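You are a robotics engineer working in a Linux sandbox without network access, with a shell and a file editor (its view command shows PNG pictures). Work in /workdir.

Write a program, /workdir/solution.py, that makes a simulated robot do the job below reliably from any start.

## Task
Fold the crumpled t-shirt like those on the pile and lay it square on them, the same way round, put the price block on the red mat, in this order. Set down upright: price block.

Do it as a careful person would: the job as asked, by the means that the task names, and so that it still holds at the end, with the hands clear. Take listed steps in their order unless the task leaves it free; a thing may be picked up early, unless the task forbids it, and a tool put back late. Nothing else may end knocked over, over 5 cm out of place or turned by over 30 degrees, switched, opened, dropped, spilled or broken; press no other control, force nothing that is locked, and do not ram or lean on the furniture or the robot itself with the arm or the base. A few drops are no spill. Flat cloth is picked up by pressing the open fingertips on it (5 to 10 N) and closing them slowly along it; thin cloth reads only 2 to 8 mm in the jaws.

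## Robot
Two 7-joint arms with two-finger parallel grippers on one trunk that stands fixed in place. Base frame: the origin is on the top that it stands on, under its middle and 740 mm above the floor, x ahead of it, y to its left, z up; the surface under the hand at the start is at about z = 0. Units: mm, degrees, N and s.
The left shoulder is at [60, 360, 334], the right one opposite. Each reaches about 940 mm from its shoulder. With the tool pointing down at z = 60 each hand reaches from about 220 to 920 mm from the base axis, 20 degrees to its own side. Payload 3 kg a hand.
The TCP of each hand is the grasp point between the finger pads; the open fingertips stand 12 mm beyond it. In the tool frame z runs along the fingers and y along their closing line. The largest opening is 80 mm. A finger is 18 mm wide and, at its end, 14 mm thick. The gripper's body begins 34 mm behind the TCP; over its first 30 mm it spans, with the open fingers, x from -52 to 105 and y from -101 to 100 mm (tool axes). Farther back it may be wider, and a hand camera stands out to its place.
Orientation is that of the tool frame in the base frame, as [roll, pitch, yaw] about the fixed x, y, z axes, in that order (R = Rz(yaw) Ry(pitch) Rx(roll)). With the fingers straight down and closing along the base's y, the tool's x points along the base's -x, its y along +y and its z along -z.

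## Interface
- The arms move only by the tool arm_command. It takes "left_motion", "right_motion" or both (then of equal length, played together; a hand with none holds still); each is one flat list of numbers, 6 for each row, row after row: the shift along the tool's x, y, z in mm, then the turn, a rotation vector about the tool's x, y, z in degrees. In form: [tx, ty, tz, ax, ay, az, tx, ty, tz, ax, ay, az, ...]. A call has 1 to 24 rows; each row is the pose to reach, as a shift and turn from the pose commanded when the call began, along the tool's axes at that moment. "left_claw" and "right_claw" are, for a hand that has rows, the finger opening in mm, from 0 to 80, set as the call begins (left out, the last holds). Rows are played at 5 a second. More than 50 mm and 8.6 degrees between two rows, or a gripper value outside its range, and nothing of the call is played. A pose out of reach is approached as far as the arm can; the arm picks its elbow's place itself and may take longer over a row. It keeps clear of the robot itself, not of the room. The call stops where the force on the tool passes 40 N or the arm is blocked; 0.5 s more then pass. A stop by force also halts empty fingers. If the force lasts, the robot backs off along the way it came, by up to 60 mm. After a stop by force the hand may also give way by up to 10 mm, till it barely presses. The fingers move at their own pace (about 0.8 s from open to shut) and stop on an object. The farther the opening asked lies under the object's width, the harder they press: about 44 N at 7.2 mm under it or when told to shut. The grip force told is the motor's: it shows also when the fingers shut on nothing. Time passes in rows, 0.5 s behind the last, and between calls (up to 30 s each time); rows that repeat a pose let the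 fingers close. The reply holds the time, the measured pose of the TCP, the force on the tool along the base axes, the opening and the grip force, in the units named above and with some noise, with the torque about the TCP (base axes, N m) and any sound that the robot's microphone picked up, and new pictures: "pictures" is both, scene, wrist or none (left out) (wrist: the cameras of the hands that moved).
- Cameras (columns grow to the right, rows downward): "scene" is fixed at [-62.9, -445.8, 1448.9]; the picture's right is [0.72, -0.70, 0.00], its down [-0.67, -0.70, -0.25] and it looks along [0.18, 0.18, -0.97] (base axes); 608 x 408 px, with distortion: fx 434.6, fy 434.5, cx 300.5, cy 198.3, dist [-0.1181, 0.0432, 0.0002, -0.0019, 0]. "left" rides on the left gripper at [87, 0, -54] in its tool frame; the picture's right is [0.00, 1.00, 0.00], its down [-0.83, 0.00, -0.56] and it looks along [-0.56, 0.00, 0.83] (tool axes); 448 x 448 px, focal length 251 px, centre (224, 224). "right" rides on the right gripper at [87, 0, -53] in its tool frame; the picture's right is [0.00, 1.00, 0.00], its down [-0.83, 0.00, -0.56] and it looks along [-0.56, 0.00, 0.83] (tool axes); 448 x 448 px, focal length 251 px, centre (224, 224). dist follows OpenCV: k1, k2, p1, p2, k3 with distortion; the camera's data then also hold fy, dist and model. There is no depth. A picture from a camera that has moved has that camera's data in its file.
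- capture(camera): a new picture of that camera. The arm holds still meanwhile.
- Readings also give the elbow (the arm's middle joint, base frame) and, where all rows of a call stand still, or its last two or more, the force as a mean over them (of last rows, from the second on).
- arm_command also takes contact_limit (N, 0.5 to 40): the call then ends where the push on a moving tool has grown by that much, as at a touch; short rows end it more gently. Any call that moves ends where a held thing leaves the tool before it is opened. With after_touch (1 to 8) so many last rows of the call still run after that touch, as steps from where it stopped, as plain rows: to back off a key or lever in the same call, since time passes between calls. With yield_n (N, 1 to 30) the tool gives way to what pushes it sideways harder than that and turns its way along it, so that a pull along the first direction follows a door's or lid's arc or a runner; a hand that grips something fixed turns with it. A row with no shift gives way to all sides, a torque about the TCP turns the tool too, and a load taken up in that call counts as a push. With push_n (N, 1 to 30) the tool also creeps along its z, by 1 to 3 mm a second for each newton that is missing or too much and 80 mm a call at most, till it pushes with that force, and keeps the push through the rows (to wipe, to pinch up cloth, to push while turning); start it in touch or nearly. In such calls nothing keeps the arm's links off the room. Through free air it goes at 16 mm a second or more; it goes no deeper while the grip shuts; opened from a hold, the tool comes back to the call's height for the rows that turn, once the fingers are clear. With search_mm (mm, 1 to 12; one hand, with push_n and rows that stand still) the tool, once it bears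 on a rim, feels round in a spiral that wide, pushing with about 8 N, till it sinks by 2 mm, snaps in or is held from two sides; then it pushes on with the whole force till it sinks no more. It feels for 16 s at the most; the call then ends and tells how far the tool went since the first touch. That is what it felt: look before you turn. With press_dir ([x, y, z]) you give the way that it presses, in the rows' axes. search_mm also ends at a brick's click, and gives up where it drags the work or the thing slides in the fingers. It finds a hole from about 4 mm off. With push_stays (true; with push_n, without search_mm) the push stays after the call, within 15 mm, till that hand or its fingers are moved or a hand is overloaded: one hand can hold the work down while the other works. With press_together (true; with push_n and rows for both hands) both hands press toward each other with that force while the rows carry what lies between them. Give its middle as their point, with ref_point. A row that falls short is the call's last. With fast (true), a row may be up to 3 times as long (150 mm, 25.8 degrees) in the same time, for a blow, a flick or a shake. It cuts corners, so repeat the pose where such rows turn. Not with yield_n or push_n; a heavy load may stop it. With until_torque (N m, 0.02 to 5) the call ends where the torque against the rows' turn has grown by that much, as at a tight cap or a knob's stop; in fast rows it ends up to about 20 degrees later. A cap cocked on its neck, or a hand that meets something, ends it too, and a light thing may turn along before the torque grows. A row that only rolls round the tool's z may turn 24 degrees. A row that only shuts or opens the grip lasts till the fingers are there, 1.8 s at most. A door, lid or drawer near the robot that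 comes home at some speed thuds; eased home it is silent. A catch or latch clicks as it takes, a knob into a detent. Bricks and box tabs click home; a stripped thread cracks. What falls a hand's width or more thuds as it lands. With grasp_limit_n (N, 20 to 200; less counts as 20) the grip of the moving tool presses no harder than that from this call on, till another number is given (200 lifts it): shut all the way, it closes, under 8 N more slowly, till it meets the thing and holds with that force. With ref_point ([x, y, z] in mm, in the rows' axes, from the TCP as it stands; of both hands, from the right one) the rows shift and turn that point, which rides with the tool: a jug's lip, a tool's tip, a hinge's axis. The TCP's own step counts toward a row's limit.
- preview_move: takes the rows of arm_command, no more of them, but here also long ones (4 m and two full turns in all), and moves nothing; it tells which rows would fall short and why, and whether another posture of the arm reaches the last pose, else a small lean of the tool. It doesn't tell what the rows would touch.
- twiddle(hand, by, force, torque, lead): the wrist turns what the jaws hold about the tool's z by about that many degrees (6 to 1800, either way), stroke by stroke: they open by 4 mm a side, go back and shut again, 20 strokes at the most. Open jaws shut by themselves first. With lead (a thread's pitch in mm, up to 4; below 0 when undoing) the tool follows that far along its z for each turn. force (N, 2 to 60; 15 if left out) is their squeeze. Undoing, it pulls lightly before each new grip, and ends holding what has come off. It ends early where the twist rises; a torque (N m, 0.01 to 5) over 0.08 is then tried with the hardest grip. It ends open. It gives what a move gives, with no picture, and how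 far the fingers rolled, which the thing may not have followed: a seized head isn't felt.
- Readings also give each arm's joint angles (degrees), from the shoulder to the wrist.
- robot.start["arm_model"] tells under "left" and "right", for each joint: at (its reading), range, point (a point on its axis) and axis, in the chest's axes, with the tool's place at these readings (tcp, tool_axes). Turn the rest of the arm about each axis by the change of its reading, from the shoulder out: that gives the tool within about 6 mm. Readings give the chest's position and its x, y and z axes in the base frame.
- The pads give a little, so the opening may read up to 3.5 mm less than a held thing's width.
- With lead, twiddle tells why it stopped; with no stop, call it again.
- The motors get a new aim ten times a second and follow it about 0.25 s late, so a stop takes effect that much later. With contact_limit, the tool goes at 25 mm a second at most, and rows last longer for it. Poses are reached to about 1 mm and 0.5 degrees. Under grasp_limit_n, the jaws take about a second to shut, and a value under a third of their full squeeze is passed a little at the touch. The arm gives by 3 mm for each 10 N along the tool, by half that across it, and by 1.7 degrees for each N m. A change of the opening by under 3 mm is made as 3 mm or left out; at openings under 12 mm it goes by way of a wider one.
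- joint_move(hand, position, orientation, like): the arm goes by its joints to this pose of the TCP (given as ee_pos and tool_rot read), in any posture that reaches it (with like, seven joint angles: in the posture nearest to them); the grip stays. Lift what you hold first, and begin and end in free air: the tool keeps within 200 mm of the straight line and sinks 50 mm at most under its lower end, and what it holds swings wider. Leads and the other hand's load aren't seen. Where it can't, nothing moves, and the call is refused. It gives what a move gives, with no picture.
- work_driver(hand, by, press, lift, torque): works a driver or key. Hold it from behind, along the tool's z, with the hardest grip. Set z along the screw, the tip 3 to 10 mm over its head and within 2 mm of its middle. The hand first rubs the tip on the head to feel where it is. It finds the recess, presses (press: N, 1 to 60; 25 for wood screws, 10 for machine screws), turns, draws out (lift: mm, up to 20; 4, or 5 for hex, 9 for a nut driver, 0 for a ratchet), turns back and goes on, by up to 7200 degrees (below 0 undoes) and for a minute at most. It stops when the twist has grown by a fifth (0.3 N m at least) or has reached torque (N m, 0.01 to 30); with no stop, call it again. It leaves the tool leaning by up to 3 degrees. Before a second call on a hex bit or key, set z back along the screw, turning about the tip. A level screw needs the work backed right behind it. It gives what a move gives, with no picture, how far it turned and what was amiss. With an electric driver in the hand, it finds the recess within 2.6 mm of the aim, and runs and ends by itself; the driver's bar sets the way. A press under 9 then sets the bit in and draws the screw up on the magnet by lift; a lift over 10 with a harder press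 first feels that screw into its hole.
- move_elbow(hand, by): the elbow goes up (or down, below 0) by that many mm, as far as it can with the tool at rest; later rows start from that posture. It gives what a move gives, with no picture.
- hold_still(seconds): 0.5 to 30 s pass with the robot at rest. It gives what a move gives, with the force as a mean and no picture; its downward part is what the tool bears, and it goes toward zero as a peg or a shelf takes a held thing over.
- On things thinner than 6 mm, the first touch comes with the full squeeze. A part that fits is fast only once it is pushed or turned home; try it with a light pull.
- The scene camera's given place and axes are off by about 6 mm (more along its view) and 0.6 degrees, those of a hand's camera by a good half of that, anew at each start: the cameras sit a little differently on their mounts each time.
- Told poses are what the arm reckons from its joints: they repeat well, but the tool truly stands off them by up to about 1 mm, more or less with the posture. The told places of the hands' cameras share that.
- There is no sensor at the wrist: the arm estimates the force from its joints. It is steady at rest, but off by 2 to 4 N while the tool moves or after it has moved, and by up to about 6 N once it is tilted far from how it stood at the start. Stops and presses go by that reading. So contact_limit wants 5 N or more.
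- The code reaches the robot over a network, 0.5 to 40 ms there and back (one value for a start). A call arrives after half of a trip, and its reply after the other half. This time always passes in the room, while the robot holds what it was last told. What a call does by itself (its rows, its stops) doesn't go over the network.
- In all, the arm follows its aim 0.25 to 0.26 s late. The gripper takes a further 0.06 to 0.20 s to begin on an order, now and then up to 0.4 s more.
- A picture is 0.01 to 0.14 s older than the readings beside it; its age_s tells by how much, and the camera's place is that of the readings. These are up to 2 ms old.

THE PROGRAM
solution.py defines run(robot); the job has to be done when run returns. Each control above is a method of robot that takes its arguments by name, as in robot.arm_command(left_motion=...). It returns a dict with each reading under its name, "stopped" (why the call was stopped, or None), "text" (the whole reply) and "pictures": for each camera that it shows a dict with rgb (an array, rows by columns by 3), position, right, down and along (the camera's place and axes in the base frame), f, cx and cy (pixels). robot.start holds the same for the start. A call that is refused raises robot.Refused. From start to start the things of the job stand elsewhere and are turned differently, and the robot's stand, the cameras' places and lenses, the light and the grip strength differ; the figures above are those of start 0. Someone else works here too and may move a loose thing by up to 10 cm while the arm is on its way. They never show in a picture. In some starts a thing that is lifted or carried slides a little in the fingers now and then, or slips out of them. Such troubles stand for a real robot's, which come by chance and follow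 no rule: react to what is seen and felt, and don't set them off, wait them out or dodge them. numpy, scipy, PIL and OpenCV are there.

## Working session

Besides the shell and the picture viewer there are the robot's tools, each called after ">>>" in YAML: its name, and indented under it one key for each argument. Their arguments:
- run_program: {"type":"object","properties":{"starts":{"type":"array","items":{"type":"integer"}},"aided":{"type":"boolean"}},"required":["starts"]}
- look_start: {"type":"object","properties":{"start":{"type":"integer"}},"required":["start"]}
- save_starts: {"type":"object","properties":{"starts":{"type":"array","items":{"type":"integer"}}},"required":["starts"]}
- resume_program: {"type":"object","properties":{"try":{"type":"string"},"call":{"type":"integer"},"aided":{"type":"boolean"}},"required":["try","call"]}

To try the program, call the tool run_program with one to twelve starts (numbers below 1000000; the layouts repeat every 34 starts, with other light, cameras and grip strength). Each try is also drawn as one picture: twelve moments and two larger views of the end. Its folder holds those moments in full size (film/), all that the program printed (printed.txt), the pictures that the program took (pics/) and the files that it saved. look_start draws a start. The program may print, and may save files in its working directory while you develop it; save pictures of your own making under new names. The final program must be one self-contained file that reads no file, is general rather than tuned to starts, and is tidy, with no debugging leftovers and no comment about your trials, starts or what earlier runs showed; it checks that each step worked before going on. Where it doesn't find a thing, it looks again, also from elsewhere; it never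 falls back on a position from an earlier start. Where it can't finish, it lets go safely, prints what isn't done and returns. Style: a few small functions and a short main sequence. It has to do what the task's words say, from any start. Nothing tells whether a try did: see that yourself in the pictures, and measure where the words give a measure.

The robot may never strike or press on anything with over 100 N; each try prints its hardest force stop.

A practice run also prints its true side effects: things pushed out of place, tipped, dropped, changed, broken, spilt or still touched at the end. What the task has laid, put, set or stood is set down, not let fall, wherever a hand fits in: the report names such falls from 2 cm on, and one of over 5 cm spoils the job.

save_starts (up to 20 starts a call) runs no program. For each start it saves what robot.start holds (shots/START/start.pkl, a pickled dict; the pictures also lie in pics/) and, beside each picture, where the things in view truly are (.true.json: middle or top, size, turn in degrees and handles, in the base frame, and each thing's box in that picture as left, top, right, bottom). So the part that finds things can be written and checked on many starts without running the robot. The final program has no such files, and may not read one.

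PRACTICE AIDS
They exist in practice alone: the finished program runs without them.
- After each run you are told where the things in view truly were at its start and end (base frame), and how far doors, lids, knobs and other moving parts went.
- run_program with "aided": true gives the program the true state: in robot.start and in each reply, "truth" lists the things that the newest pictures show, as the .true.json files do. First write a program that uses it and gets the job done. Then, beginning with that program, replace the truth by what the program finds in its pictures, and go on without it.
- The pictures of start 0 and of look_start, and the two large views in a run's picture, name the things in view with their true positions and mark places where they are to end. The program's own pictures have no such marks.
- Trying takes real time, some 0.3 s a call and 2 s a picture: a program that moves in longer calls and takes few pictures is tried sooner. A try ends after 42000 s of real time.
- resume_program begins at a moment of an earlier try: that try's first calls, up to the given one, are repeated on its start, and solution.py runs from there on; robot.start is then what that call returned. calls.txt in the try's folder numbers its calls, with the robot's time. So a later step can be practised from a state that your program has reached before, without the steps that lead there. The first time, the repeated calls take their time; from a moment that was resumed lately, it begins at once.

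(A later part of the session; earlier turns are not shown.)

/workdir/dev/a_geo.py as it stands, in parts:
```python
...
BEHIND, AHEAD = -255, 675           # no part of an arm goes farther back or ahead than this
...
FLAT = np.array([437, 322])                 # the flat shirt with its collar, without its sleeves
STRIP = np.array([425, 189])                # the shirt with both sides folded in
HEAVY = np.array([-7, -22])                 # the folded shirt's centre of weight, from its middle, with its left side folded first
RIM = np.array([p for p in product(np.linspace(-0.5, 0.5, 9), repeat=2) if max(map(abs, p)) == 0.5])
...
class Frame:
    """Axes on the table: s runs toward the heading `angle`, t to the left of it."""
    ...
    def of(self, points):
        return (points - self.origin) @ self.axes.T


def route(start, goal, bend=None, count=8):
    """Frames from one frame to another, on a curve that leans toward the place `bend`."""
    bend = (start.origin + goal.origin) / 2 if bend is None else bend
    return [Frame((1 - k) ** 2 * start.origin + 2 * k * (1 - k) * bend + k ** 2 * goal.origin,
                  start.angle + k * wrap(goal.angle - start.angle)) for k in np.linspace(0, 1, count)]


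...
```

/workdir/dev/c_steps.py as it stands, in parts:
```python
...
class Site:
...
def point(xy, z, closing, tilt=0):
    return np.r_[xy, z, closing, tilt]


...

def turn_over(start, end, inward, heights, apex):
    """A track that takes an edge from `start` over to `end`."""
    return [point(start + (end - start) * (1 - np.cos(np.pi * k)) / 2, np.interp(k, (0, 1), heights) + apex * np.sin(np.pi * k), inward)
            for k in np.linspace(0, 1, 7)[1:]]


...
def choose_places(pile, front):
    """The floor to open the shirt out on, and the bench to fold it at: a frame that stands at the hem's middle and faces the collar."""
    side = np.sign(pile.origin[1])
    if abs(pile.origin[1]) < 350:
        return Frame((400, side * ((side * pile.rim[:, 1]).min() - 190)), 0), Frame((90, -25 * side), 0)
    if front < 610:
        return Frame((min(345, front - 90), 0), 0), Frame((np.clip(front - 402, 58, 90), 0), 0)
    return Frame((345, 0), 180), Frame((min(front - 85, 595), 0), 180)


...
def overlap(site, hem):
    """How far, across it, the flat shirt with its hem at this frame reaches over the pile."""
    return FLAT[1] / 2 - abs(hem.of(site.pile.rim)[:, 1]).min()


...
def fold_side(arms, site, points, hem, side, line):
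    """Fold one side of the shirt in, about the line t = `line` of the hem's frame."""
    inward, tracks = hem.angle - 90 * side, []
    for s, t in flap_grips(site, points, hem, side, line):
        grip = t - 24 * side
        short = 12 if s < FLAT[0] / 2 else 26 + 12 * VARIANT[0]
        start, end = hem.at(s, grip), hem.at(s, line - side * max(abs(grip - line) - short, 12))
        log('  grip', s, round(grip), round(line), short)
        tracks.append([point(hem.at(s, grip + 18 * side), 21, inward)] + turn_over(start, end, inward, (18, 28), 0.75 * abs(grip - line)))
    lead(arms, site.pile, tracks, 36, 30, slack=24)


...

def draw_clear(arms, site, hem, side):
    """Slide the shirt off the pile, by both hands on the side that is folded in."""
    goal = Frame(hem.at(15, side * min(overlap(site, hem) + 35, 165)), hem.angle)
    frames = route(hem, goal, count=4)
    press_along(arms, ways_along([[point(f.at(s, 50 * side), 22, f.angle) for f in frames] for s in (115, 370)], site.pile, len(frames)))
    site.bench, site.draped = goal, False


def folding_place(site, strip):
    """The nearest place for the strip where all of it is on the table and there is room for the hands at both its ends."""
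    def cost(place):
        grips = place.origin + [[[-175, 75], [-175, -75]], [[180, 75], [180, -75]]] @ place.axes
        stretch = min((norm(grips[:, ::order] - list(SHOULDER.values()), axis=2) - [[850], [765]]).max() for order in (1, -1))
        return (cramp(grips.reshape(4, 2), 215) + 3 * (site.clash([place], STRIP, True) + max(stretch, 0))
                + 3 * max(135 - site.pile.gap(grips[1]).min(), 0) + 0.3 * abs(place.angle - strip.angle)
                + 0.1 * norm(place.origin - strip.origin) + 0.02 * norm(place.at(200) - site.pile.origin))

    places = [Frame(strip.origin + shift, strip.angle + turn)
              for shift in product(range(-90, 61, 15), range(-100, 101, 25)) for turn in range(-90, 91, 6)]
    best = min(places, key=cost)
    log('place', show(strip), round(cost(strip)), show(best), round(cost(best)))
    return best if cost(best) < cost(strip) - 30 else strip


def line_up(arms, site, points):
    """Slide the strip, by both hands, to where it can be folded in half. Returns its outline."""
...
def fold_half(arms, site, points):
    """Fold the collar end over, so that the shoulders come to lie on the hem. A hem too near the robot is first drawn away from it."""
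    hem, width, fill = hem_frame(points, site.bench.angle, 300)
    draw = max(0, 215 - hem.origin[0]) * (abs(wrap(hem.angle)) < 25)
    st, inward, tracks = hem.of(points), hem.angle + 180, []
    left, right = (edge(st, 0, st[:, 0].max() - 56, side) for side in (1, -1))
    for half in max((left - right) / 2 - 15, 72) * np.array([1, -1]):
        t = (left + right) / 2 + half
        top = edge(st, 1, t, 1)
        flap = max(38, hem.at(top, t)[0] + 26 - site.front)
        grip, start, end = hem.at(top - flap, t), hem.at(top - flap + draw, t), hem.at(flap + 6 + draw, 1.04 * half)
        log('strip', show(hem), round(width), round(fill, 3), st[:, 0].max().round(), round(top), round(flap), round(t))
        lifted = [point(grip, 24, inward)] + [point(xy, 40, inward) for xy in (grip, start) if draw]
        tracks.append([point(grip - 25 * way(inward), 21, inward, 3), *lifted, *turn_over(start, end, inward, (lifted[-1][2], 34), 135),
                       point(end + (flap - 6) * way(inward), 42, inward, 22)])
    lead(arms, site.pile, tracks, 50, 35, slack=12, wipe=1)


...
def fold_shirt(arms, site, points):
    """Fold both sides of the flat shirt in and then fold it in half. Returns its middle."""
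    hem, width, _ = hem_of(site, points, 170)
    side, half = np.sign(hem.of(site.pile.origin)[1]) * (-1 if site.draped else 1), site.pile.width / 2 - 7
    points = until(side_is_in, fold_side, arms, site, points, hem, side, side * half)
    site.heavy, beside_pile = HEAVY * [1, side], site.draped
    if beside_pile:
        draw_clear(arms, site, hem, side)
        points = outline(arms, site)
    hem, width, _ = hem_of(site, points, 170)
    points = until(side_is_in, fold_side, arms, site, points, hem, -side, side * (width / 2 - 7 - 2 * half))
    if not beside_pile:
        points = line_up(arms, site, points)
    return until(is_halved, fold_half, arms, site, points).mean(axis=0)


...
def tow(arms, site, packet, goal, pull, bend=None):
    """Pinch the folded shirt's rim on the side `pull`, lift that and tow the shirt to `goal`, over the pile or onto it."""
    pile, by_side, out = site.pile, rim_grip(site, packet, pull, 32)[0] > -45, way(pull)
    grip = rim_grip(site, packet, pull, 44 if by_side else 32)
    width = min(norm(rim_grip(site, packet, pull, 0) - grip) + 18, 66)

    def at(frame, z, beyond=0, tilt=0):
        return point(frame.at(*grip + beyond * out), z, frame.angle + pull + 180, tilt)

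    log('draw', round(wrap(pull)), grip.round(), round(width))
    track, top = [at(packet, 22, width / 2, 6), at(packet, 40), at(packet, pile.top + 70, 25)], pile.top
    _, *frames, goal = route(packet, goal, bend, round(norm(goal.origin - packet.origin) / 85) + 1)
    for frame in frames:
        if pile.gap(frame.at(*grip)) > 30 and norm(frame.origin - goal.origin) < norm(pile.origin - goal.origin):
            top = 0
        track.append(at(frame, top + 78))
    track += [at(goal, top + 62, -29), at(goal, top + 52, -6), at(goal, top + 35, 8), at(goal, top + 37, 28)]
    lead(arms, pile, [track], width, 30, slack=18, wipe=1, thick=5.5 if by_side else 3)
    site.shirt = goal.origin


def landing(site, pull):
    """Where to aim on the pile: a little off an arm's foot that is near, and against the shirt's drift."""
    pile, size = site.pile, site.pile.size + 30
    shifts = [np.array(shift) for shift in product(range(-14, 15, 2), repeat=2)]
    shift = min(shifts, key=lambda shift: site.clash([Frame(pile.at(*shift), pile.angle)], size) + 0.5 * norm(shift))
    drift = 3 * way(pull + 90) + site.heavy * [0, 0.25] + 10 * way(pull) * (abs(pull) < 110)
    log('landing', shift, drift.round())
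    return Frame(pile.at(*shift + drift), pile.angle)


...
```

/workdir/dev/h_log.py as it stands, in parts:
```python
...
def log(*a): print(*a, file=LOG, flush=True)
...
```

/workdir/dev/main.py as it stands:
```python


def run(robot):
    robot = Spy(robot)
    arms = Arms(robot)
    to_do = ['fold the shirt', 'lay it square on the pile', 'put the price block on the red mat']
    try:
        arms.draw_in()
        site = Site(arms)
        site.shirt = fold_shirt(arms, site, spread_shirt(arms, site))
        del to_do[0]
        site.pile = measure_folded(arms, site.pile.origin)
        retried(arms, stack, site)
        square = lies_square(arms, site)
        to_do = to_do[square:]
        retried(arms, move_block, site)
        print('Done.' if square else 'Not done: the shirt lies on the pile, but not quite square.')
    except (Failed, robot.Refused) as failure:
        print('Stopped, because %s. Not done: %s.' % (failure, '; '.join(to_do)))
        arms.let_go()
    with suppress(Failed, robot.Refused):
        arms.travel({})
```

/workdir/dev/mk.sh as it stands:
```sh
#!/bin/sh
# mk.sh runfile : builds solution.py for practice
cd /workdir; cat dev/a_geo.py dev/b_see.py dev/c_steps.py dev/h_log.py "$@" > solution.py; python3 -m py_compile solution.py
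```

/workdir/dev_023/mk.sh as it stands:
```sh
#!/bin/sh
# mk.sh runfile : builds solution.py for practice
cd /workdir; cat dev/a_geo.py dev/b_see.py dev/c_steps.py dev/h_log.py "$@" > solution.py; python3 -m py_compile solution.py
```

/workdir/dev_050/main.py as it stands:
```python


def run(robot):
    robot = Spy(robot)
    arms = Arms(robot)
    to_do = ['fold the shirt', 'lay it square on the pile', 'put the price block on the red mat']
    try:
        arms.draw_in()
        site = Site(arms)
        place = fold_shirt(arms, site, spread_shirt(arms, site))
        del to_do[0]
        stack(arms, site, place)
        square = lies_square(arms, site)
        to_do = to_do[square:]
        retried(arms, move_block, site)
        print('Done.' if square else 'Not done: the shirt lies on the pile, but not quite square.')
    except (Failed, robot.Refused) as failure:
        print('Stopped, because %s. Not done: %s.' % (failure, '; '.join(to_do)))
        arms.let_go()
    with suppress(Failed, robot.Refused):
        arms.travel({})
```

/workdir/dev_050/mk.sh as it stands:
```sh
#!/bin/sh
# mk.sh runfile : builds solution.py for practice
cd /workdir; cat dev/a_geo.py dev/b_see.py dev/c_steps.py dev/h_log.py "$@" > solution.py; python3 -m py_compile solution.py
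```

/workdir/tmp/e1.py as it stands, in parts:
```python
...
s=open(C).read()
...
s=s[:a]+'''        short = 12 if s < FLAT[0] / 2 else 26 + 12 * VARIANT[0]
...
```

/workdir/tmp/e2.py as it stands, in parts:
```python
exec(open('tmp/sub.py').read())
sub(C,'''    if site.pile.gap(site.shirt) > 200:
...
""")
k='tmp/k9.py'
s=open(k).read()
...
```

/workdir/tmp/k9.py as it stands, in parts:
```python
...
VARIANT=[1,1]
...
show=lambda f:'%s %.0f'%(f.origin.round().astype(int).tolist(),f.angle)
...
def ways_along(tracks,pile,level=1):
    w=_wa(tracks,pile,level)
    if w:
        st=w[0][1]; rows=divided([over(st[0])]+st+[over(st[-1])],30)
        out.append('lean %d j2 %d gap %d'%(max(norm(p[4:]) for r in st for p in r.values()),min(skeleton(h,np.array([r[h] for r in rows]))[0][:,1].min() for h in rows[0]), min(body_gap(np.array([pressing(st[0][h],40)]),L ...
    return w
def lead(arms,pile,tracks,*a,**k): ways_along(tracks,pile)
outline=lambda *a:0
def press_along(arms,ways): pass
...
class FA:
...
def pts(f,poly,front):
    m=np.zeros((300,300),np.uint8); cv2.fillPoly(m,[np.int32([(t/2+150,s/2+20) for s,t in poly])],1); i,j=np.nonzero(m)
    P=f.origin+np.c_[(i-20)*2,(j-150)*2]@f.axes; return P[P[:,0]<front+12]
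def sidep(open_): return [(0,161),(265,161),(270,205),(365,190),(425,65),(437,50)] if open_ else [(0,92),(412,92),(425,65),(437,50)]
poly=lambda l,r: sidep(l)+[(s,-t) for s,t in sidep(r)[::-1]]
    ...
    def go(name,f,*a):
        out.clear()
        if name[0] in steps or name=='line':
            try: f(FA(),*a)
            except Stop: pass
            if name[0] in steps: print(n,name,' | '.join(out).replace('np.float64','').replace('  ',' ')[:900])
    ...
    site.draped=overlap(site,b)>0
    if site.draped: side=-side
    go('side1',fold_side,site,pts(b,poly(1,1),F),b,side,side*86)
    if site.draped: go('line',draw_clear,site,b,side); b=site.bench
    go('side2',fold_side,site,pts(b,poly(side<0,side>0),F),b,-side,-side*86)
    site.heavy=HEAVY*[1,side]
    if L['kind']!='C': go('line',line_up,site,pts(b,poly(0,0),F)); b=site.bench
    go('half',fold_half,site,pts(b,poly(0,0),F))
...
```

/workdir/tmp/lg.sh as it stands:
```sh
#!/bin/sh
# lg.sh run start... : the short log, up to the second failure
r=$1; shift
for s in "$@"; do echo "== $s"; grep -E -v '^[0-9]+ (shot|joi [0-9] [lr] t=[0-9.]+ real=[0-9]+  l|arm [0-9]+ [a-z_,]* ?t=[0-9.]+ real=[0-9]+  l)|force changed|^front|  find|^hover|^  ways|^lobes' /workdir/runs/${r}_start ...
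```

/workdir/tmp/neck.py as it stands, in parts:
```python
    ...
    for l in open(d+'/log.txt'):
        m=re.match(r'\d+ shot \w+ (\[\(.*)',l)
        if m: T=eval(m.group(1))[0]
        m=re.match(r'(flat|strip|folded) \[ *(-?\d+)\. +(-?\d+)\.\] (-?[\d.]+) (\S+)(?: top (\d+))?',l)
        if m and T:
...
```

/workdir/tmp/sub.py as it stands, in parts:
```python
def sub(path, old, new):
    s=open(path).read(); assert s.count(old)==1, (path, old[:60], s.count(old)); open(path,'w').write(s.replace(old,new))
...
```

```bash
cd /workdir; W=200 sh tmp/lg.sh 051 111 | sed -n 1,30p; grep -A22 '^strip' runs/051_start111/log.txt | head -24 | cut -c1-170; cat tmp/flat.py
```

```text
== 111
trueblock (453.0, 296.0, 95.0)
truepile (229.0, 92.0, 158.0)
folded [228. 91.] 157.2 226x184 top 33
site 521.0 [ 292. -392.] [ 90. -25.] 0.0 [[453.0, 298.0]] 
cuffs [ 1. -0.] [-13. -5.]
hem [ 296. -233.] 0.5 300 0.977
flat [ 88. -25.] 0.5 322 0.963 437.0
 grip 42 -129 -85 12
 grip 326 -178 -85 26
 grip 42 110 43 12
 grip 296 212 43 26
strip [ 102. -191.] -3.5 178 0.938 437.0 392 38 84
strip [ 102. -191.] -3.5 178 0.938 437.0 375 38 -60
107 preview right row 10, 11 (row 10: meets the robot's body; short by 25.0 mm and 1.0 degrees; 
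FAILED fold_half it is not in the jaws
NOT DONE fold_half
strip [ 102. -191.] -3.5 178 0.938 437.0 392 38 84
strip [ 102. -191.] -3.5 178 0.938 437.0 375 38 -60
  ways [(('l', (90, -90)), 91, 30), (('l', (90, 90)), 104, 28), (('l', (-90, -90)), 148, 65)] row 27/35 [('r:j4', 28), ('arms.h2', 8), ('l:pile.cam', 6)] [[263, -126, 34,
105 joi 0 r t=215.5 real=1909  l(304 -39 400) F-1 o79.9 j-12,0,120,-4 r(454 -299 121) F2 o79.9 j1,0,154,8
106 joi 0 l t=217.4 real=1911  l(489 -103 121) F0 o79.9 j30,2,109,4 r(454 -299 121) F2 o79.9 j1,0,154,8
107 preview right hand would fall short: row 10, 11 (row 10: the arm would meet the robot's body; short by 25.0 mm and 1.0 degrees; another posture of the arm reaches the
108 joi 0 l t=218.5 real=1912  l(490 -103 120) F-1 o79.9 j29,13,115,13 r(454 -299 121) F1 o79.9 j1,0,154,8
109 joi 0 r t=222.6 real=1916  l(489 -103 120) F-1 o79.9 j29,13,115,13 r(455 -299 121) F0 o79.9 j1,-1,153,42
111 arm 12  t=225.5 real=1943  l(484 -130 17) F1 o50.0 j44,12,108,11 r(459 -273 17) F2 o50.0 j22,5,145,64
112 arm 5  t=227.5 real=1977  l(460 -128 17) F1 o0.1 j42,14,112,12 r(434 -271 18) F-1 o0.0 j20,7,149,68
FAILED fold_half it is not in the jaws
113 arm 1  t=229.0 real=2006  l(460 -128 17) F0 o79.9 j42,14,112,12 r(434 -271 18) F-1 o79.5 j20,7,149,68
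114 arm 3  t=230.1 real=2023  l(465 -101 117) F0 o79.9 j27,14,119,14 r(428 -299 117) F0 o79.7 j-1,0,157,44
115 joi 0 l t=232.1 real=2025  l(304 -38 400) F-1 o79.9 j-12,1,120,-3 r(428 -298 117) F0 o79.7 j0,0,157,44
116 joi 0 r t=236.0 real=2028  l(304 -39 400) F-1 o79.9 j-12,1,120,-3 r(305 -338 400) F0 o79.7 j-53,6,152,-9
117 shot left [([[101, -238, 12], [121, -180, 18], [376, -299, 9], [411, -222, 11]], [521.0, -188.0, 2.0], 0.45, 40.0)]
118 shot right [([[101, -238, 12], [121, -180, 18], [376, -299, 9], [411, -222, 11]], [521.0, -188.0, 2.0], 0.45, 40.0)]
NOT DONE fold_half
strip [ 102. -192.] -3.5 181 0.934 433.0 371 38 79
strip [ 102. -192.] -3.5 181 0.934 433.0 364 38 -65
  ways [(('l', (90, -90)), 91, 31), (('l', (90, 90)), 104, 28), (('l', (-90, -90)), 141, 62)] row 27/35 [('r:j4', 29), ('arms.h2', 8), ('l:pile.cam', 6)] [[263, -127, 34,
119 joi 0 r t=239.4 real=2033  l(304 -39 400) F-1 o79.9 j-12,1,120,-3 r(444 -306 121) F0 o79.7 j0,-3,156,7
120 joi 0 l t=241.2 real=2034  l(467 -108 120) F1 o79.9 j28,3,111,3 r(445 -306 121) F0 o79.7 j0,-3,156,7
121 preview right hand would fall short: row 10, 11 (row 10: the arm would meet the robot's body; short by 36.0 mm and 1.0 degrees; another posture of the arm reaches the
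# flat.py TAG K run... : the look before each log line that starts with TAG (regex)
exec(open('tmp/t1.py').read().split("if __name__")[0])
import re
ims=[]; K=float(sys.argv[2]); most=int(sys.argv[3])
for d in [d for r in sys.argv[4:] for d in sorted(glob.glob(f'runs/{r}*'))]:
    fs=sorted(f for f in glob.glob(d+'/pics/*.png') if '/000_' not in f); L=open(d+'/log.txt').read().split('\n')
    k=len(fs)-sum(bool(re.match(r'\d+ shot',l)) for l in L); done=set()
    for l in L:
        if re.match(r'\d+ shot',l): k+=1
        elif re.match(sys.argv[1],l) and k not in done and len(done)<most:
            done.add(k); a,b=fs[k-2:k]; P=[load(a),load(b)]; two=a[-8:]!=b[-8:]
            c=np.mean([p['position'][:2] for p in P],0)
            if not two: c=c+35*way(heading(P[0]['down']))
            half=290 if two else 175
            pl=Plan(P,c,half,cell=half/150/K,z=4 if two else 30); im=show(pl)
            for x in range(-300,800,100):
                for y in range(-900,1100,100): cv2.circle(im,px(pl,(x,y)),1,(0,0,255),-1)
            cv2.putText(im,'%s %s %s'%(d[5:8],d[14:],l.strip()[:5]),(4,14),0,.45,(255,255,255),1); ims.append(im)
sheet(ims,1920)
```

```bash
cd /workdir; python3 tmp/flat.py '^(  grip 42|strip)' 1.05 3 051_start111 051_start112 051_start125 051_start107 051_start119 051_start133 051_start104 051_start105
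```

```text
(no output)
```

View /workdir/tmp/v.jpg

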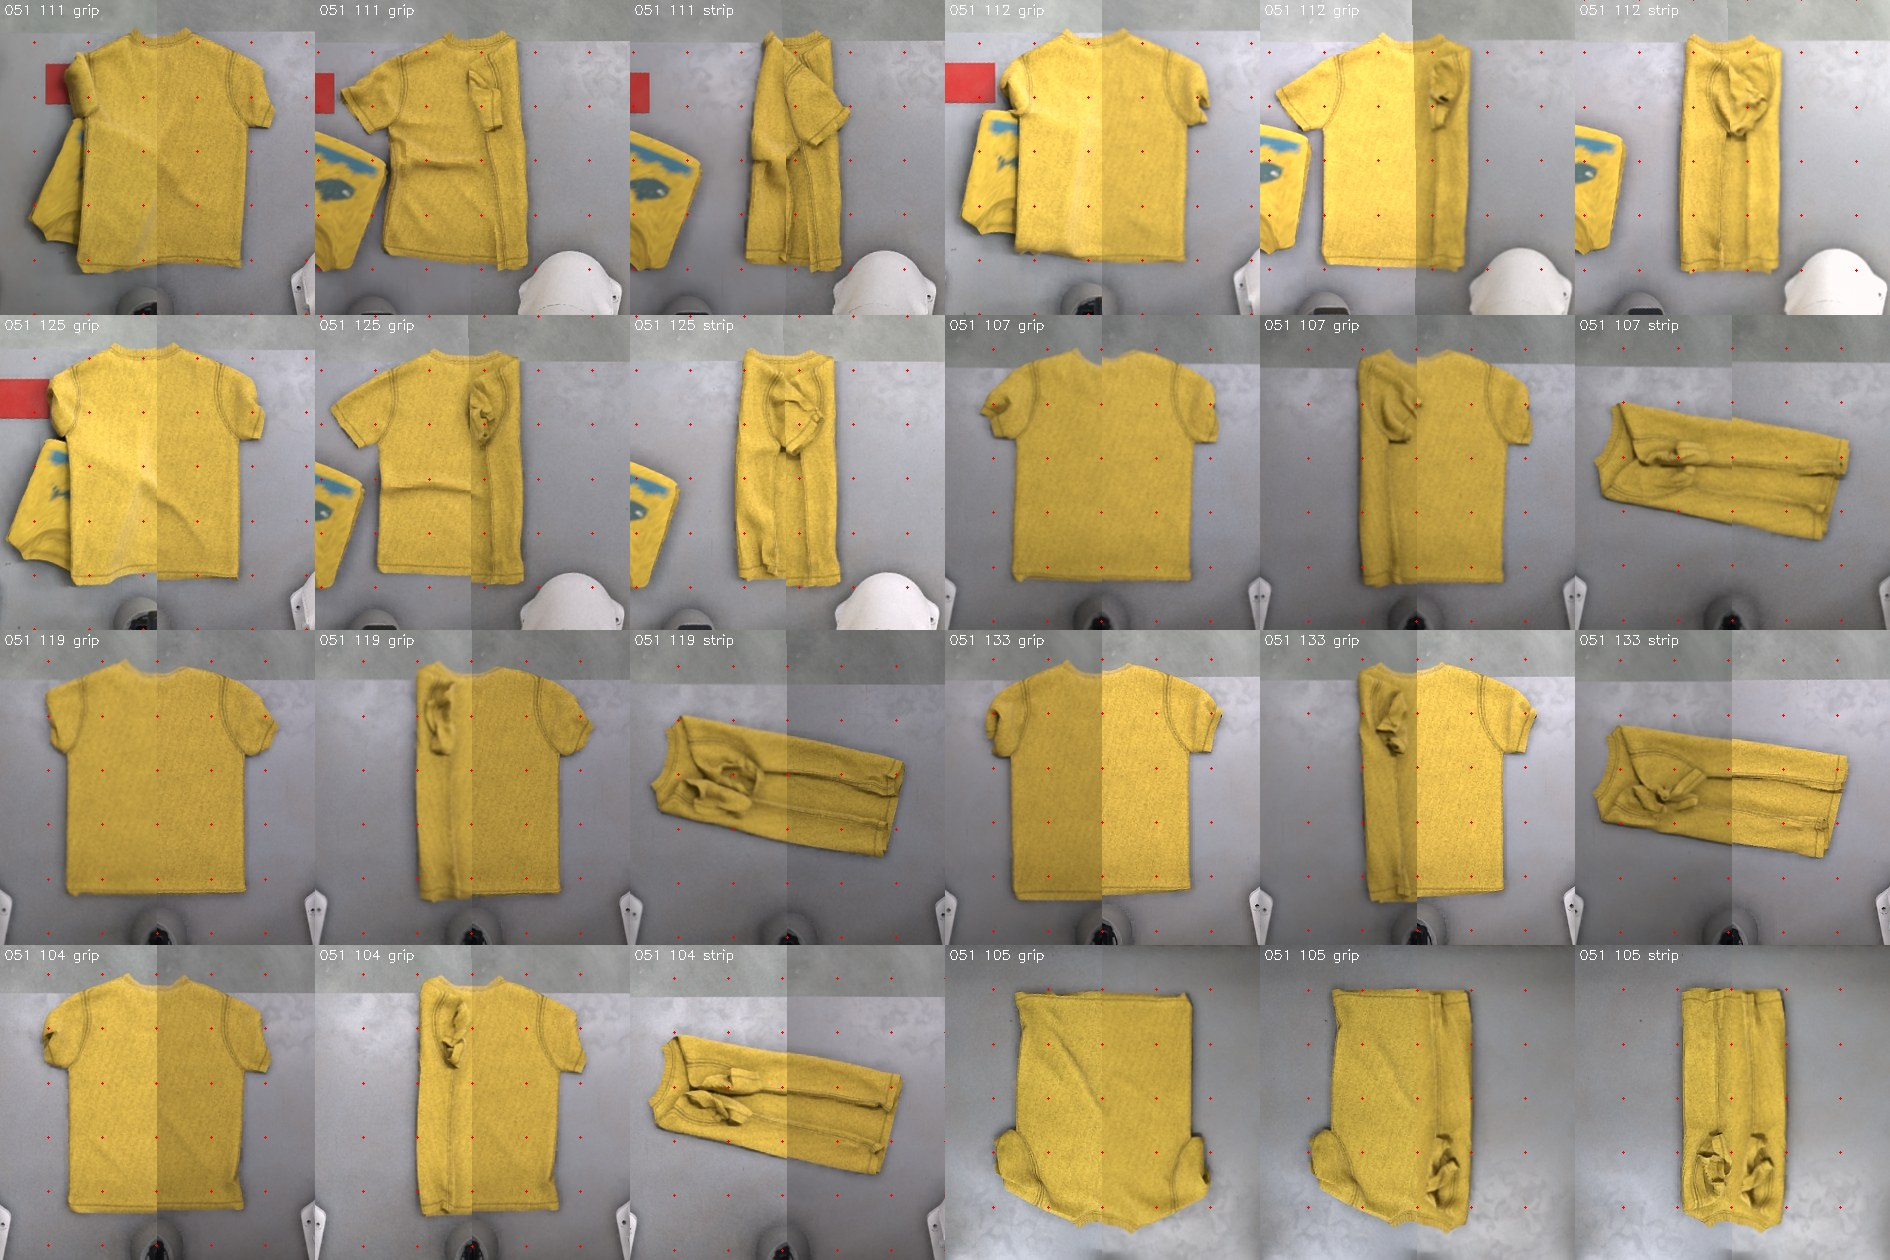

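```bash
cd /workdir; cat > tmp/tips.py <<'EOF'
# tips.py RUN.. : the true sleeve tips (corners 2, 3) in the hem frame: flat, strip; in the packet's frame (t turned to hem sign)
import re,sys,glob,numpy as np
way=lambda a:np.array([np.cos(np.radians(a)),np.sin(np.radians(a))])
for d in [d for r in sys.argv[1:] for d in sorted(glob.glob(f'runs/{r}*'))]:
    T=None; o=[]; pile=None; seen=set(); P=[]; G=[]
    for l in open(d+'/log.txt'):
        m=re.match(r'\d+ shot \w+ (\[\(.*)',l)
        if m: T=eval(m.group(1))[0]
        m=re.match(r'  grip (\d+)\S* (-?\d+) (-?\d+) (\d+)',l)
        if m and int(m.group(1))>200: G.append('%d-%s'%(abs(int(m.group(2))-int(m.group(3))),m.group(4)))
        m=re.match(r'(flat|strip|folded) \[ *(-?\d+)\. +(-?\d+)\.\] (-?[\d.]+) (\S+)(?: top (\d+))?',l)
        if m and T:
            k=m.group(1); c=np.array([float(m.group(2)),float(m.group(3))]); a=float(m.group(4))
            f=lambda sg:' '.join('%d,%d'%(n@way(a),sg*n@way(a+90)) for n in np.array(T[0])[2:,:2]-c)
            if k=='folded':
                if pile is None: pile=(c,a)
                if np.linalg.norm(c-pile[0])<60:
                    if int(m.group(6))<48: continue
                    c,a=pile
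                P.append('['+f(-1)+']')
            elif k not in seen: seen.add(k); o.append('%s[%s]'%(k[0],f(1)))
    print(d[5:].replace('_start',' '),*G,*o,*P[:1],*P[-1:])
EOF
python3 tmp/tips.py 051 050 049 | cut -c1-150
```

```text
051 104 92-38 102-38 f[320,192 321,-163] s[318,39 326,-21] [19,67 -34,-90] [24,96 -21,-88]
051 105 78-38 93-38 f[314,170 303,-190] s[324,62 311,-38] [21,77 16,-55] [22,80 9,-69]
051 107 103-38 117-38 f[318,206 300,-191] s[336,-14 315,-24] [19,-17 -60,-76] [5,-7 -85,-64]
051 108 81-38 99-38 f[310,176 332,-184] s[319,61 333,-33] [10,96 20,-64] [21,112 32,-58]
051 109 95-26 118-26 f[322,168 306,-186] s[318,42 303,-10] [14,28 -41,-47] [21,46 -30,-46]
051 111 93-26 169-26 f[354,150 311,-161] s[299,-82 316,-10] [105,19 49,17] [111,1 45,-57]
051 112 80-26 155-26 f[295,152 310,-166] s[316,-59 311,-46] [-51,50 15,-45] [-49,53 13,-50]
051 114 98-26 152-26 f[302,151 302,-170] s[335,-44 306,-30] [-32,72 -20,-50] [-33,78 -27,-68]
051 119 80-38 125-38 f[357,156 308,-192] s[365,60 305,-4] [41,93 -30,-89] [28,128 -19,-77]
051 125 80-26 157-26 f[311,168 311,-173] s[314,-61 318,-41] [-52,42 16,-74] [-49,42 10,-88]
051 133 86-26 127-26 f[319,189 318,-232] s[325,52 323,19] [-14,82 -49,-73] [-9,110 -35,-68]
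051 59 76-38 139-38 f[319,160 295,-158] s[328,-22 300,-66] [12,18 -15,-53] [7,16 -22,-62]
050 104 f[316,175 339,-172] s[312,46 331,-43] [12,96 25,-77] [38,107 38,-78]
050 105 f[131,185 5,-113]
050 107 f[330,225 307,-162] s[332,30 305,-46] [25,33 -38,-71] [25,31 -40,-93]
050 108 f[308,183 319,-174] s[308,39 317,-72] [28,85 18,-72] [34,82 13,-71]
050 109 f[296,193 318,-226] s[311,27 325,6] [47,37 15,4] [63,27 23,-14]
050 111 f[312,196 275,-164]
050 112 f[280,176 276,-153] s[344,-23 302,-77] [37,81 -21,-69] [46,84 -5,-87]
050 114 f[337,190 311,-181] s[329,-2 321,-68] [44,96 25,-50] [41,88 24,-64]
050 119 f[347,229 293,-174] s[354,37 295,-59] [62,23 -33,-81] [75,52 -12,-85]
050 125 f[359,157 307,-164] s[327,-2 306,-62] [-21,34 -10,-47] [-18,21 -12,-62]
050 129 f[350,236 331,-233] s[356,40 327,0] [-6,101 17,-82] [-5,86 27,-80]
050 133 f[323,172 316,-179] s[329,66 316,-63] [47,38 14,-49] [80,36 26,-62]
049 68 f[368,196 341,-183] s[344,27 346,-12] [11,88 -61,-83] [16,87 -41,-90]
049 70 f[311,166 287,-195] s[325,56 294,-23] [12,96 -50,-65] [38,102 -42,-71]
049 74 f[317,151 337,-181] s[343,74 337,-21] [-30,100 35,3] [-12,96 41,-5]
049 75 f[306,174 353,-188] s[307,43 356,-2] [2,49 -68,-79] [28,69 -42,-84]
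049 77 f[366,146 268,-176]
049 78
049 89 f[319,153 312,-167] s[337,57 316,-28] [-1,62 -42,-76] [-7,59 -49,-93]
049 93 f[313,147 271,-160]
049 95
049 99 f[299,175 301,-185] s[294,14 307,-21] [27,1 -66,-72] [48,2 -54,-62]
```

```bash
cd /workdir; for s in 125 112 114 59 107 105; do echo "== $s"; awk '/^draw/{f=1} f&&/^[0-9]+ arm/{print} f&&/^draw|ways/{print} /^square/{exit}' runs/051_start$s/log.txt | sed -E 's/ real=[0-9]+//; s/ j-?[0-9]+,[-0-9,]+//g' | cut -c1-130; done; cat tmp/land.py | head -20
```

```text
== 125
draw -83 [  2. -49.] 62
  ways [(('r', (-90,)), 31, 13), (('r', (90,)), 31, 13), (('l', (90,)), 36, 7)] 
142 arm 12  t=284.4  l(331 639 480) F0 o79.9 r(171 -72 20) F5 o62.6
143 arm 5  t=286.4  l(331 639 480) F0 o79.9 r(164 -101 20) F12 o8.6
144 arm 16  t=290.1  l(331 639 480) F0 o79.9 r(231 194 68) F4 o8.3
145 arm 7  t=292.4  l(331 639 480) F0 o79.9 r(237 214 95) F1 o34.2
146 arm 6  t=294.2  l(331 639 480) F0 o79.9 r(292 169 177) F0 o79.7
== 112
draw -98 [-16. -47.] 62
  ways [(('r', (90,)), 25, 11), (('r', (-90,)), 25, 11), (('l', (-90,)), 27, 5)] 
142 arm 11  t=279.9  l(330 640 480) F0 o80.0 r(191 -67 18) F4 o62.8
143 arm 5  t=281.4  l(330 640 480) F0 o80.0 r(182 -94 20) F11 o8.6
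144 arm 16  t=285.1  l(330 640 480) F1 o80.0 r(276 184 65) F2 o8.4
145 arm 7  t=288.7  l(330 640 480) F1 o80.0 r(282 206 91) F0 o34.4
146 arm 5  t=290.2  l(330 640 480) F1 o80.0 r(307 189 174) F0 o79.8
== 114
draw -108 [-29. -44.] 64
  ways [(('r', (-90,)), 20, 7), (('r', (90,)), 20, 7), (('l', (90,)), 22, 3)] 
137 arm 11  t=277.9  l(330 640 480) F0 o80.0 r(194 -43 19) F6 o64.3
138 arm 5  t=280.0  l(330 640 480) F0 o80.0 r(182 -74 21) F21 o8.0
139 arm 16  t=283.7  l(330 640 480) F0 o80.0 r(313 200 66) F7 o7.6
140 arm 7  t=287.2  l(330 640 480) F0 o80.0 r(322 218 92) F-1 o33.6
141 arm 5  t=288.8  l(330 640 480) F0 o80.0 r(324 217 175) F-1 o79.4
== 59
draw -107 [-29. -50.] 64
  ways [(('r', (90,)), 25, 8), (('r', (-90,)), 25, 8), (('l', (90,)), 38, 7)] 
140 arm 11  t=272.7  l(330 640 480) F0 o79.5 r(206 -70 19) F2 o63.6
141 arm 5  t=274.9  l(330 640 480) F0 o79.5 r(202 -102 20) F8 o7.0
142 arm 16  t=278.7  l(330 640 480) F0 o79.5 r(230 208 68) F2 o7.0
143 arm 7  t=280.9  l(330 640 480) F0 o79.5 r(232 227 94) F-2 o32.2
144 arm 6  t=283.4  l(330 640 480) F0 o79.5 r(297 177 175) F-1 o79.9
== 107
draw -78 [ -1. -52.] 63
  ways [(('l', (90,)), 42, 7), (('l', (-90,)), 63, 24), (('r', (-90,)), 484, 427)] 
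135 arm 11  t=255.5  l(287 425 21) F3 o63.1 r(330 -640 480) F-1 o80.0
136 arm 5  t=257.0  l(304 399 21) F9 o7.8 r(330 -640 480) F-1 o80.0
137 arm 16  t=260.7  l(128 669 69) F3 o7.4 r(330 -640 480) F0 o80.0
138 arm 7  t=263.0  l(117 686 97) F2 o32.5 r(330 -640 480) F0 o80.0
139 arm 5  t=264.6  l(116 685 177) F2 o80.0 r(330 -640 480) F0 o80.0
== 105
draw -113 [-19. -52.] 66
  ways [(('r', (90,)), 21, 4), (('r', (-90,)), 21, 4), (('l', (90,)), 268, 214)] 
132 arm 11  t=235.3  l(330 640 480) F-1 o79.9 r(464 -351 19) F4 o66.0
133 arm 5  t=237.3  l(330 640 480) F-1 o79.9 r(489 -326 20) F11 o8.8
134 arm 16  t=241.1  l(330 640 480) F0 o79.9 r(273 -569 68) F2 o8.5
135 arm 7  t=247.8  l(330 640 480) F0 o79.9 r(261 -583 96) F-1 o32.6
136 arm 5  t=249.4  l(330 640 480) F-1 o79.9 r(262 -584 177) F-2 o79.9
# land.py RUN.. : where the print says that the shirt landed, against the pile as measured
exec(open('tmp/t1.py').read().split("if __name__")[0])
import re
def printpose(pl,c):
    m=pl.blobs(pl.printed()&(norm(pl.xy-c,axis=2)<150),200)
    B=[box(pl.xy[b]) for b in m]; k=int(np.argmax([b[1] for b in B])); wave=pl.xy[m[k]]
    fish=c; w=wave.mean(0); u=np.linalg.eigh(np.cov(wave.T))[1][:,0]; u*=np.sign(u@(fish-w))
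    return Frame(w,heading(u))
for d in [d for r in sys.argv[1:] for d in sorted(glob.glob(f'runs/{r}*'))]:
    L=open(d+'/log.txt').read().split('\n'); fs=sorted(f for f in glob.glob(d+'/pics/*.png') if '/000_' not in f); k=len(fs)-sum(bool(re.match(r'\d+ shot',l)) for l in L); F=[]; dr=None; M={'left':[0,0,0],'right':[0,0,0]}; ops=[]
    for i,l in enumerate(L):
        if l.startswith('site'): M=eval(l[l.index('{'):])
        if re.match(r'\d+ shot',l): k+=1
        m=re.match(r'folded \[ *(-?\d+)\. +(-?\d+)\.\] (-?[\d.]+) (\d+)x(\d+) top (\d+)',l)
        if m: F.append((k,list(map(float,m.groups()))))
        if l.startswith('draw'):
            dr=(len(F),l); ops=[x for x in L[i:i+16] if ' arm ' in x]
    if not dr or len(F)<=dr[0] or F[-1][1][5]<50: continue
    def plan(f,z):
        P=[]
```

```bash
cd /workdir; rm -rf dev_051; cp -r dev dev_051; cat > tmp/e3.py <<'EOF'
exec(open('tmp/sub.py').read())
sub(C,'''def turn_over(start, end, inward, heights, apex):
    """A track that takes an edge from `start` over to `end`."""
    return [point(start + (end - start) * (1 - np.cos(np.pi * k)) / 2, np.interp(k, (0, 1), heights) + apex * np.sin(np.pi * k), inward)
            for k in np.linspace(0, 1, 7)[1:]]
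''','''def turn_over(start, end, inward, heights):
    """A track that takes an edge from `start` over to `end`, by way of six heights."""
    return [point(start + (end - start) * part, z, inward) for part, z in zip((0.07, 0.25, 0.5, 0.75, 0.93, 1), heights)]
''')
s=open(C).read()
a=s.index("        short = 12 if s <"); b=s.index("    lead(arms, site.pile, tracks, 36, 30, slack=24)")
s=s[:a]+'''        flap, short = abs(grip - line), 12 if s < FLAT[0] / 2 else 38
        start, end = hem.at(s, grip), hem.at(s, line - side * np.clip(flap - short, 12, 112))
        log('  grip', s, round(grip), round(line), short)
        heights = np.linspace(20, 28, 6) + min(flap, 130) * np.array([0.38, 0.65, 0.75, 0.65, 0.38, 0])
        tracks.append([point(hem.at(s, grip + 18 * side), 21, inward)] + turn_over(start, end, inward, heights))
'''+s[b:]
open(C,'w').write(s)
sub(C,"*turn_over(start, end, inward, (lifted[-1][2], 34), 135),","*turn_over(start, end, inward, heights),")
sub(C,"    st, inward, tracks = hem.of(points), hem.angle + 180, []\n","    st, inward, tracks = hem.of(points), hem.angle + 180, []\n    heights = (90, 125, 110, 75, 55, 34) if VARIANT[0] else (93, 144, 164, 148, 100, 34)\n")
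sub(C,"round(top), round(flap), round(t))","round(top), round(flap), round(t), 'w', round(left - right), 'low' * VARIANT[0])")
s=open(C).read()
a=s.index("def draw_clear"); b=s.index("def folding_place")
s=s[:a]+'''def draw_aside(arms, site, hem, side):
    """Slide the shirt by the side that is folded in. That draws the other sleeve out straight, and the shirt off the pile."""
    goal = Frame(hem.at(15 * site.draped, side * np.clip(overlap(site, hem) + 35, 120, 165)), hem.angle)
    frames = route(hem, goal, count=4)
    spots = np.percentile([s for s in range(60, 375, 5) if 195 < goal.at(s)[0] < min(site.front - 35, AHEAD - 125)], [0, 100])
    log('aside', show(goal), spots)
    closings = [0] if site.draped else [0, 90]
    press_along(arms, [way for closing in closings for way in ways_along(
        [[point(f.at(s, (50 - closing / 6) * side), 22, f.angle + closing) for f in frames] for s in spots], site.pile, len(frames))])
    site.bench, site.draped = goal, False


'''+s[b:]
open(C,'w').write(s)
sub(C,"    side, half = np.sign(hem.of(site.pile.origin)[1]) * (-1 if site.draped else 1), site.pile.width / 2 - 7\n",
      "    beside_pile, half = site.draped, site.pile.width / 2 - 7\n    side = -np.sign(hem.of(site.pile.origin)[1]) if beside_pile else -1\n")
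sub(C,'''    site.heavy, beside_pile = HEAVY * [1, side], site.draped
    if beside_pile:
        draw_clear(arms, site, hem, side)
        points = outline(arms, site)
''','''    site.heavy = HEAVY
    draw_aside(arms, site, hem, side)
    points = outline(arms, site)
''')
sub(A,"HEAVY = np.array([-7, -22]) ","HEAVY = np.array([-7, 0]) ")
sub(C,"Frame((min(front - 85, 595), 0), 180)","Frame((min(front - 85, 595), -45), 180)")
sub(C,"    drift = 3 * way(pull + 90) + site.heavy * [0, 0.25] + 10 * way(pull) * (abs(pull) < 110)\n","    drift = 3 * way(pull + 90)\n")
sub(C,"    track += [at(goal, top + 62, -29),","    goal = Frame(goal.at(*out * (19 if by_side else 2)), goal.angle)\n    track += [at(goal, top + 62, -29),")
k='tmp/k9.py'
sub(k,"    if site.draped: side=-side\n","    side=-1\n")
sub(k,"if site.draped: go('line',draw_clear,site,b,side); b=site.bench","go('line',draw_aside,site,b,side); b=site.bench")
sub(k,"    go('side2',fold_side,site,pts(b,poly(side<0,side>0),F),b,-side,-side*86)","    go('side2',fold_side,site,pts(b,[(0,161),(275,161),(290,215),(345,260),(395,165),(425,65),(437,50)]+[(s,-t) for s,t in sidep(0)[::-1]],F),b,-side,-side*86)")
sub(k,"site.heavy=HEAVY*[1,side]","site.heavy=HEAVY")
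EOF
python3 tmp/e3.py; sh dev/mk.sh dev/main.py; time python3 tmp/k9.py fslh 0 6 2 21 27 9 2>&1 | cut -c1-330
```

```text
0 flat e/w 39 8 | lean 20 j2 -55 gap 152
0 side1  grip 42 -139 -86 12 |  grip 326 -173 -86 38 | e/w 26 1 | lean 2 j2 0 gap 420
0 line aside [594, 75] 180 [ 60. 370.] | e/w 20 0 | lean 0 j2 5 gap 305 | e/w 20 0 | lean 0 j2 3 gap 293
0 side2  grip 42 137 86 12 |  grip 332 227 86 38 | e/w 32 3 | lean 3 j2 -8 gap 131
0 line place [382, 75] 180 25 [396, 75] 180 13
0 half strip [594, 75] 180 188 0.989 436.0 417 38 78 w 186 low | strip [594, 75] 180 188 0.989 436.0 419 38 -78 w 186 low | e/w 74 22 | lean 22 j2 -9 gap 293
6 flat e/w 39 8 | lean 20 j2 -55 gap 157
6 side1  grip 42 -139 -86 12 |  grip 326 -173 -86 38 | e/w 26 1 | lean 2 j2 0 gap 428
6 line aside [595, 75] 180 [ 60. 370.] | e/w 20 0 | lean 0 j2 5 gap 296 | e/w 20 0 | lean 0 j2 3 gap 284
6 side2  grip 42 137 86 12 |  grip 332 227 86 38 | e/w 32 3 | lean 3 j2 -8 gap 121
6 line place [382, 75] 180 24 [398, 75] 180 13
6 half strip [595, 75] 180 188 0.989 436.0 417 38 78 w 186 low | strip [595, 75] 180 188 0.989 436.0 419 38 -78 w 186 low | e/w 74 22 | lean 22 j2 -9 gap 286
2 flat e/w 97 33 row 48/52 [('r:j4', 22), ('l:j4', 20), ('arms.h2', 12)] [[100, 153, 52, -90, -2, 24], [100, -153, 52, 90, -11, -21]] | lean 20 j2 -27 gap 230
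2 side1  grip 42 -139 -86 12 |  grip 326 -173 -86 38 | e/w 52 7 | lean 18 j2 3 gap 510
2 line aside [69, -120] 0 [130. 365.] | e/w 87 39 row 5/16 [('arms.h2', 35), ('arms.h-', 15), ('l:j1', 0)] [[199, -70, 22, -270, 0, -1], [434, -70, 22, 90, 0, -3]] | lean 20 j2 3 gap 452 | e/w 34 2 | lean 5 j2 5 gap 388
2 side2  grip 42 137 86 12 |  grip 332 228 86 38 | e/w 48 8 | lean 19 j2 -4 gap 306
2 line place [282, -120] 0 168 [296, -45] 60 37 | e/w 93 14 | lean 33 j2 13 gap 519 | e/w 63 17 | lean 21 j2 9 gap 473
2 half strip [190, -229] 60 188 0.989 436.0 417 38 78 w 186 low | strip [190, -229] 60 188 0.989 436.0 419 38 -78 w 186 low | e/w 69 10 | lean 33 j2 -10 gap 237
21 flat e/w 89 30 row 49/53 [('r:j4', 20), ('l:j4', 19), ('arms.h2', 9)] [[120, 150, 52, -90, -4, 22], [120, -150, 52, 90, -11, -20]] | lean 19 j2 -27 gap 268
21 side1  grip 42 -139 -86 12 |  grip 326 -173 -86 38 | e/w 42 5 | lean 13 j2 4 gap 546
21 line aside [90, -120] 0 [110. 370.] | e/w 48 13 | lean 9 j2 6 gap 501 | e/w 27 2 | lean 1 j2 7 gap 429
21 side2  grip 42 137 86 12 |  grip 332 228 86 38 | e/w 38 5 | lean 13 j2 -2 gap 295
21 line place [302, -120] 0 132 [332, -70] 54 33 | e/w 75 9 | lean 25 j2 12 gap 506 | e/w 44 3 | lean 13 j2 10 gap 512
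21 half strip [208, -242] 54 188 0.99 436.0 417 38 78 w 186 low | strip [208, -242] 54 188 0.99 436.0 419 38 -78 w 186 low | e/w 65 9 | lean 29 j2 -12 gap 286
27 flat e/w 103 35 row 48/52 [('r:j4', 22), ('l:j4', 21), ('arms.h2', 14)] [[89, 155, 52, -90, -1, 24], [89, -155, 52, 90, -10, -22]] | lean 20 j2 -29 gap 321
27 side1  grip 46.0 -139 -86 12 |  grip 326 -173 -86 38 | e/w 57 7 | lean 20 j2 3 gap 582
27 line aside [58, -120] 0 [140. 325.] | e/w 121 47 row 3/15 [('arms.h-', 46), ('l:j6', 7), ('r:table.cam', 5)] [[198, -50, 22, -270, 0, -21], [383, -50, 22, 90, 0, 21]] | lean 28 j2 0 gap 525 | e/w 46 4 | lean 17 j2 3 gap 473
27 side2  grip 46.00000000000001 137 86 12 |  grip 326 223 86 38 | e/w 54 11 | lean 21 j2 -6 gap 356
27 line place [270, -120] 0 304 [270, -20] 72 42 | e/w 115 27 row 3/22 [('arms.h+', 25), ('r:j6', 8), ('l:table.cam', 2)] [[190, -120, 24, -90, 0, -22], [386, -120, 24, -90, 0, 38]] | lean 41 j2 12 gap 550 | e/w 77 24 | lean 21 j2 -8 gap 556
27 half strip [205, -222] 72 188 0.994 436.0 419 38 78 w 186 low | strip [205, -222] 72 188 0.994 436.0 419 38 -78 w 186 low | e/w 89 21 | lean 40 j2 -11 gap 259
9 flat e/w 94 31 row 4/57 [('r:j4', 30), ('r:table.cam', 4), ('l:pile.cam', 0)] [[301, -85, 20, -90, 0, 5], [301, -373, 20, 90, 0, 20]] | lean 28 j2 -32 gap 11
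9 side1  grip 42 -139 -86 12 |  grip 326 -173 -86 38 | e/w 42 5 | lean 13 j2 3 gap 81
9 line aside [105, -190] 0 [ 95. 370.] | e/w 41 11 | lean 0 j2 5 gap 5
9 side2  grip 42 137 86 12 |  grip 332 228 86 38 | e/w 47 14 | lean 9 j2 0 gap 0
9 half strip [105, -190] 0 188 0.989 422.0 417 38 78 w 186 low | strip [105, -190] 0 188 0.989 422.0 419 38 -78 w 186 low | e/w 88 28 row 26/34 [('r:j4', 26), ('arms.h2', 7), ('l:pile.cam', 5)] [[259, -109, 34, -90, -2, -6], [259, -271, 34, 90, -13, -11]] | lean 34 j2 -12 gap 114
real	0m33.348s
user	1m3.050s
sys	0m0.662s
```

```bash
cd /workdir; cat > tmp/e4.py <<'EOF'
exec(open('tmp/sub.py').read())
sub(C,"(50 - closing / 6) * side","(25 if closing else 50) * side")
sub(C,"    if not beside_pile:\n        points = line_up(arms, site, points)","    if site.front < 450:\n        points = line_up(arms, site, points)")
sub('tmp/k9.py',"if L['kind']!='C': go(","if F<450: go(")
EOF
python3 tmp/e4.py; sh dev/mk.sh dev/main.py; time python3 tmp/k9.py ht 2 21 5 31 17 24 2>&1 | sed -E 's/\| (stage|lean)[^|]*//g' | cut -c1-400
```

```text
2 half strip [69, -120] 0 188 0.989 412.0 411 38 78 w 186 low | strip [69, -120] 0 188 0.989 412.0 411 38 -78 w 186 low | e/w 65 13 
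2 tow stage False [188, 839] 167 221 ((77.5), 45) | cross 54 [330, 222] 257 [120, 892] 261 [260. 482.] -152 | e/w 8 0 | e/w 7 0 | draw -152 [-79. -38.] 54 | e/w 41 8 | e/w 11 0 | e/w 11 0 | landing [ 0 -4] [-2. -2.] | draw 132 [-63. 61.] 61 | e/w 66 24 
21 half strip [90, -120] 0 188 0.989 436.0 417 38 78 w 186 low | strip [90, -120] 0 188 0.989 436.0 419 38 -78 w 186 low | e/w 69 16 
21 tow stage False [331, 327] -174 54 ((-67.5), 0) | e/w 13 1 | e/w 7 0 | landing [0 0] [3. 1.] | draw -68 [ 13. -49.] 66 | e/w 43 12 
5 half strip [67, -120] 0 188 0.989 412.0 411 38 78 w 186 low | strip [67, -120] 0 188 0.989 412.0 411 38 -78 w 186 low | e/w 65 13 
5 tow stage False [307, 349] -157 34 ((-82.5), 0) | e/w 18 2 | e/w 10 0 | landing [-2 0] [3. 0.] | draw -82 [ -1. -49.] 62 | e/w 46 9 
31 half strip [68, -120] 0 188 0.989 412.0 411 38 78 w 186 low | strip [68, -120] 0 188 0.989 412.0 411 38 -78 w 186 low | e/w 65 13 
31 tow stage False [362, 388] -167 228 ((-47.5), 34) | cross 44 [330, 240] 261 [120, 860] 260 [240. 500.] -152 | e/w 8 0 | e/w 7 0 | draw -152 [-79. -38.] 54 | e/w 43 8 | e/w 22 7 | e/w 23 5 | landing [0 0] [-3. -1.] | draw 118 [-33. 49.] 66 | e/w 45 9 
17 half strip [68, -120] 0 188 0.989 412.0 411 38 78 w 186 low | strip [68, -120] 0 188 0.989 412.0 411 38 -78 w 186 low | e/w 65 13 
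17 tow stage False [-122, 729] 148 217 ((-172.5), 67) | cross 64 [345, 243] 264 [60, 913] 266 [240. 503.] -152 | e/w 8 0 | e/w 7 0 | draw -152 [-79. -38.] 54 | e/w 41 7 | e/w 11 0 | e/w 11 0 | landing [0 0] [-1. -3.] | draw 152 [-79. 37.] 54 | e/w 35 7 
24 half strip [67, -120] 0 188 0.989 412.0 411 38 78 w 186 low | strip [67, -120] 0 188 0.989 412.0 411 38 -78 w 186 low | e/w 65 13 
24 tow stage False [-123, 822] 178 157 ((137.5), 52) | cross 49 [345, 205] 260 [120, 875] 261 [260. 465.] -152 | e/w 8 0 | e/w 7 0 | draw -152 [-79. -38.] 54 | e/w 40 8 | e/w 10 0 | e/w 16 3 | landing [ 4 -10] [-2. -2.] | draw 138 [-74. 61.] 65 | e/w 37 8 
real	0m23.315s
user	0m40.093s
sys	0m0.442s
```

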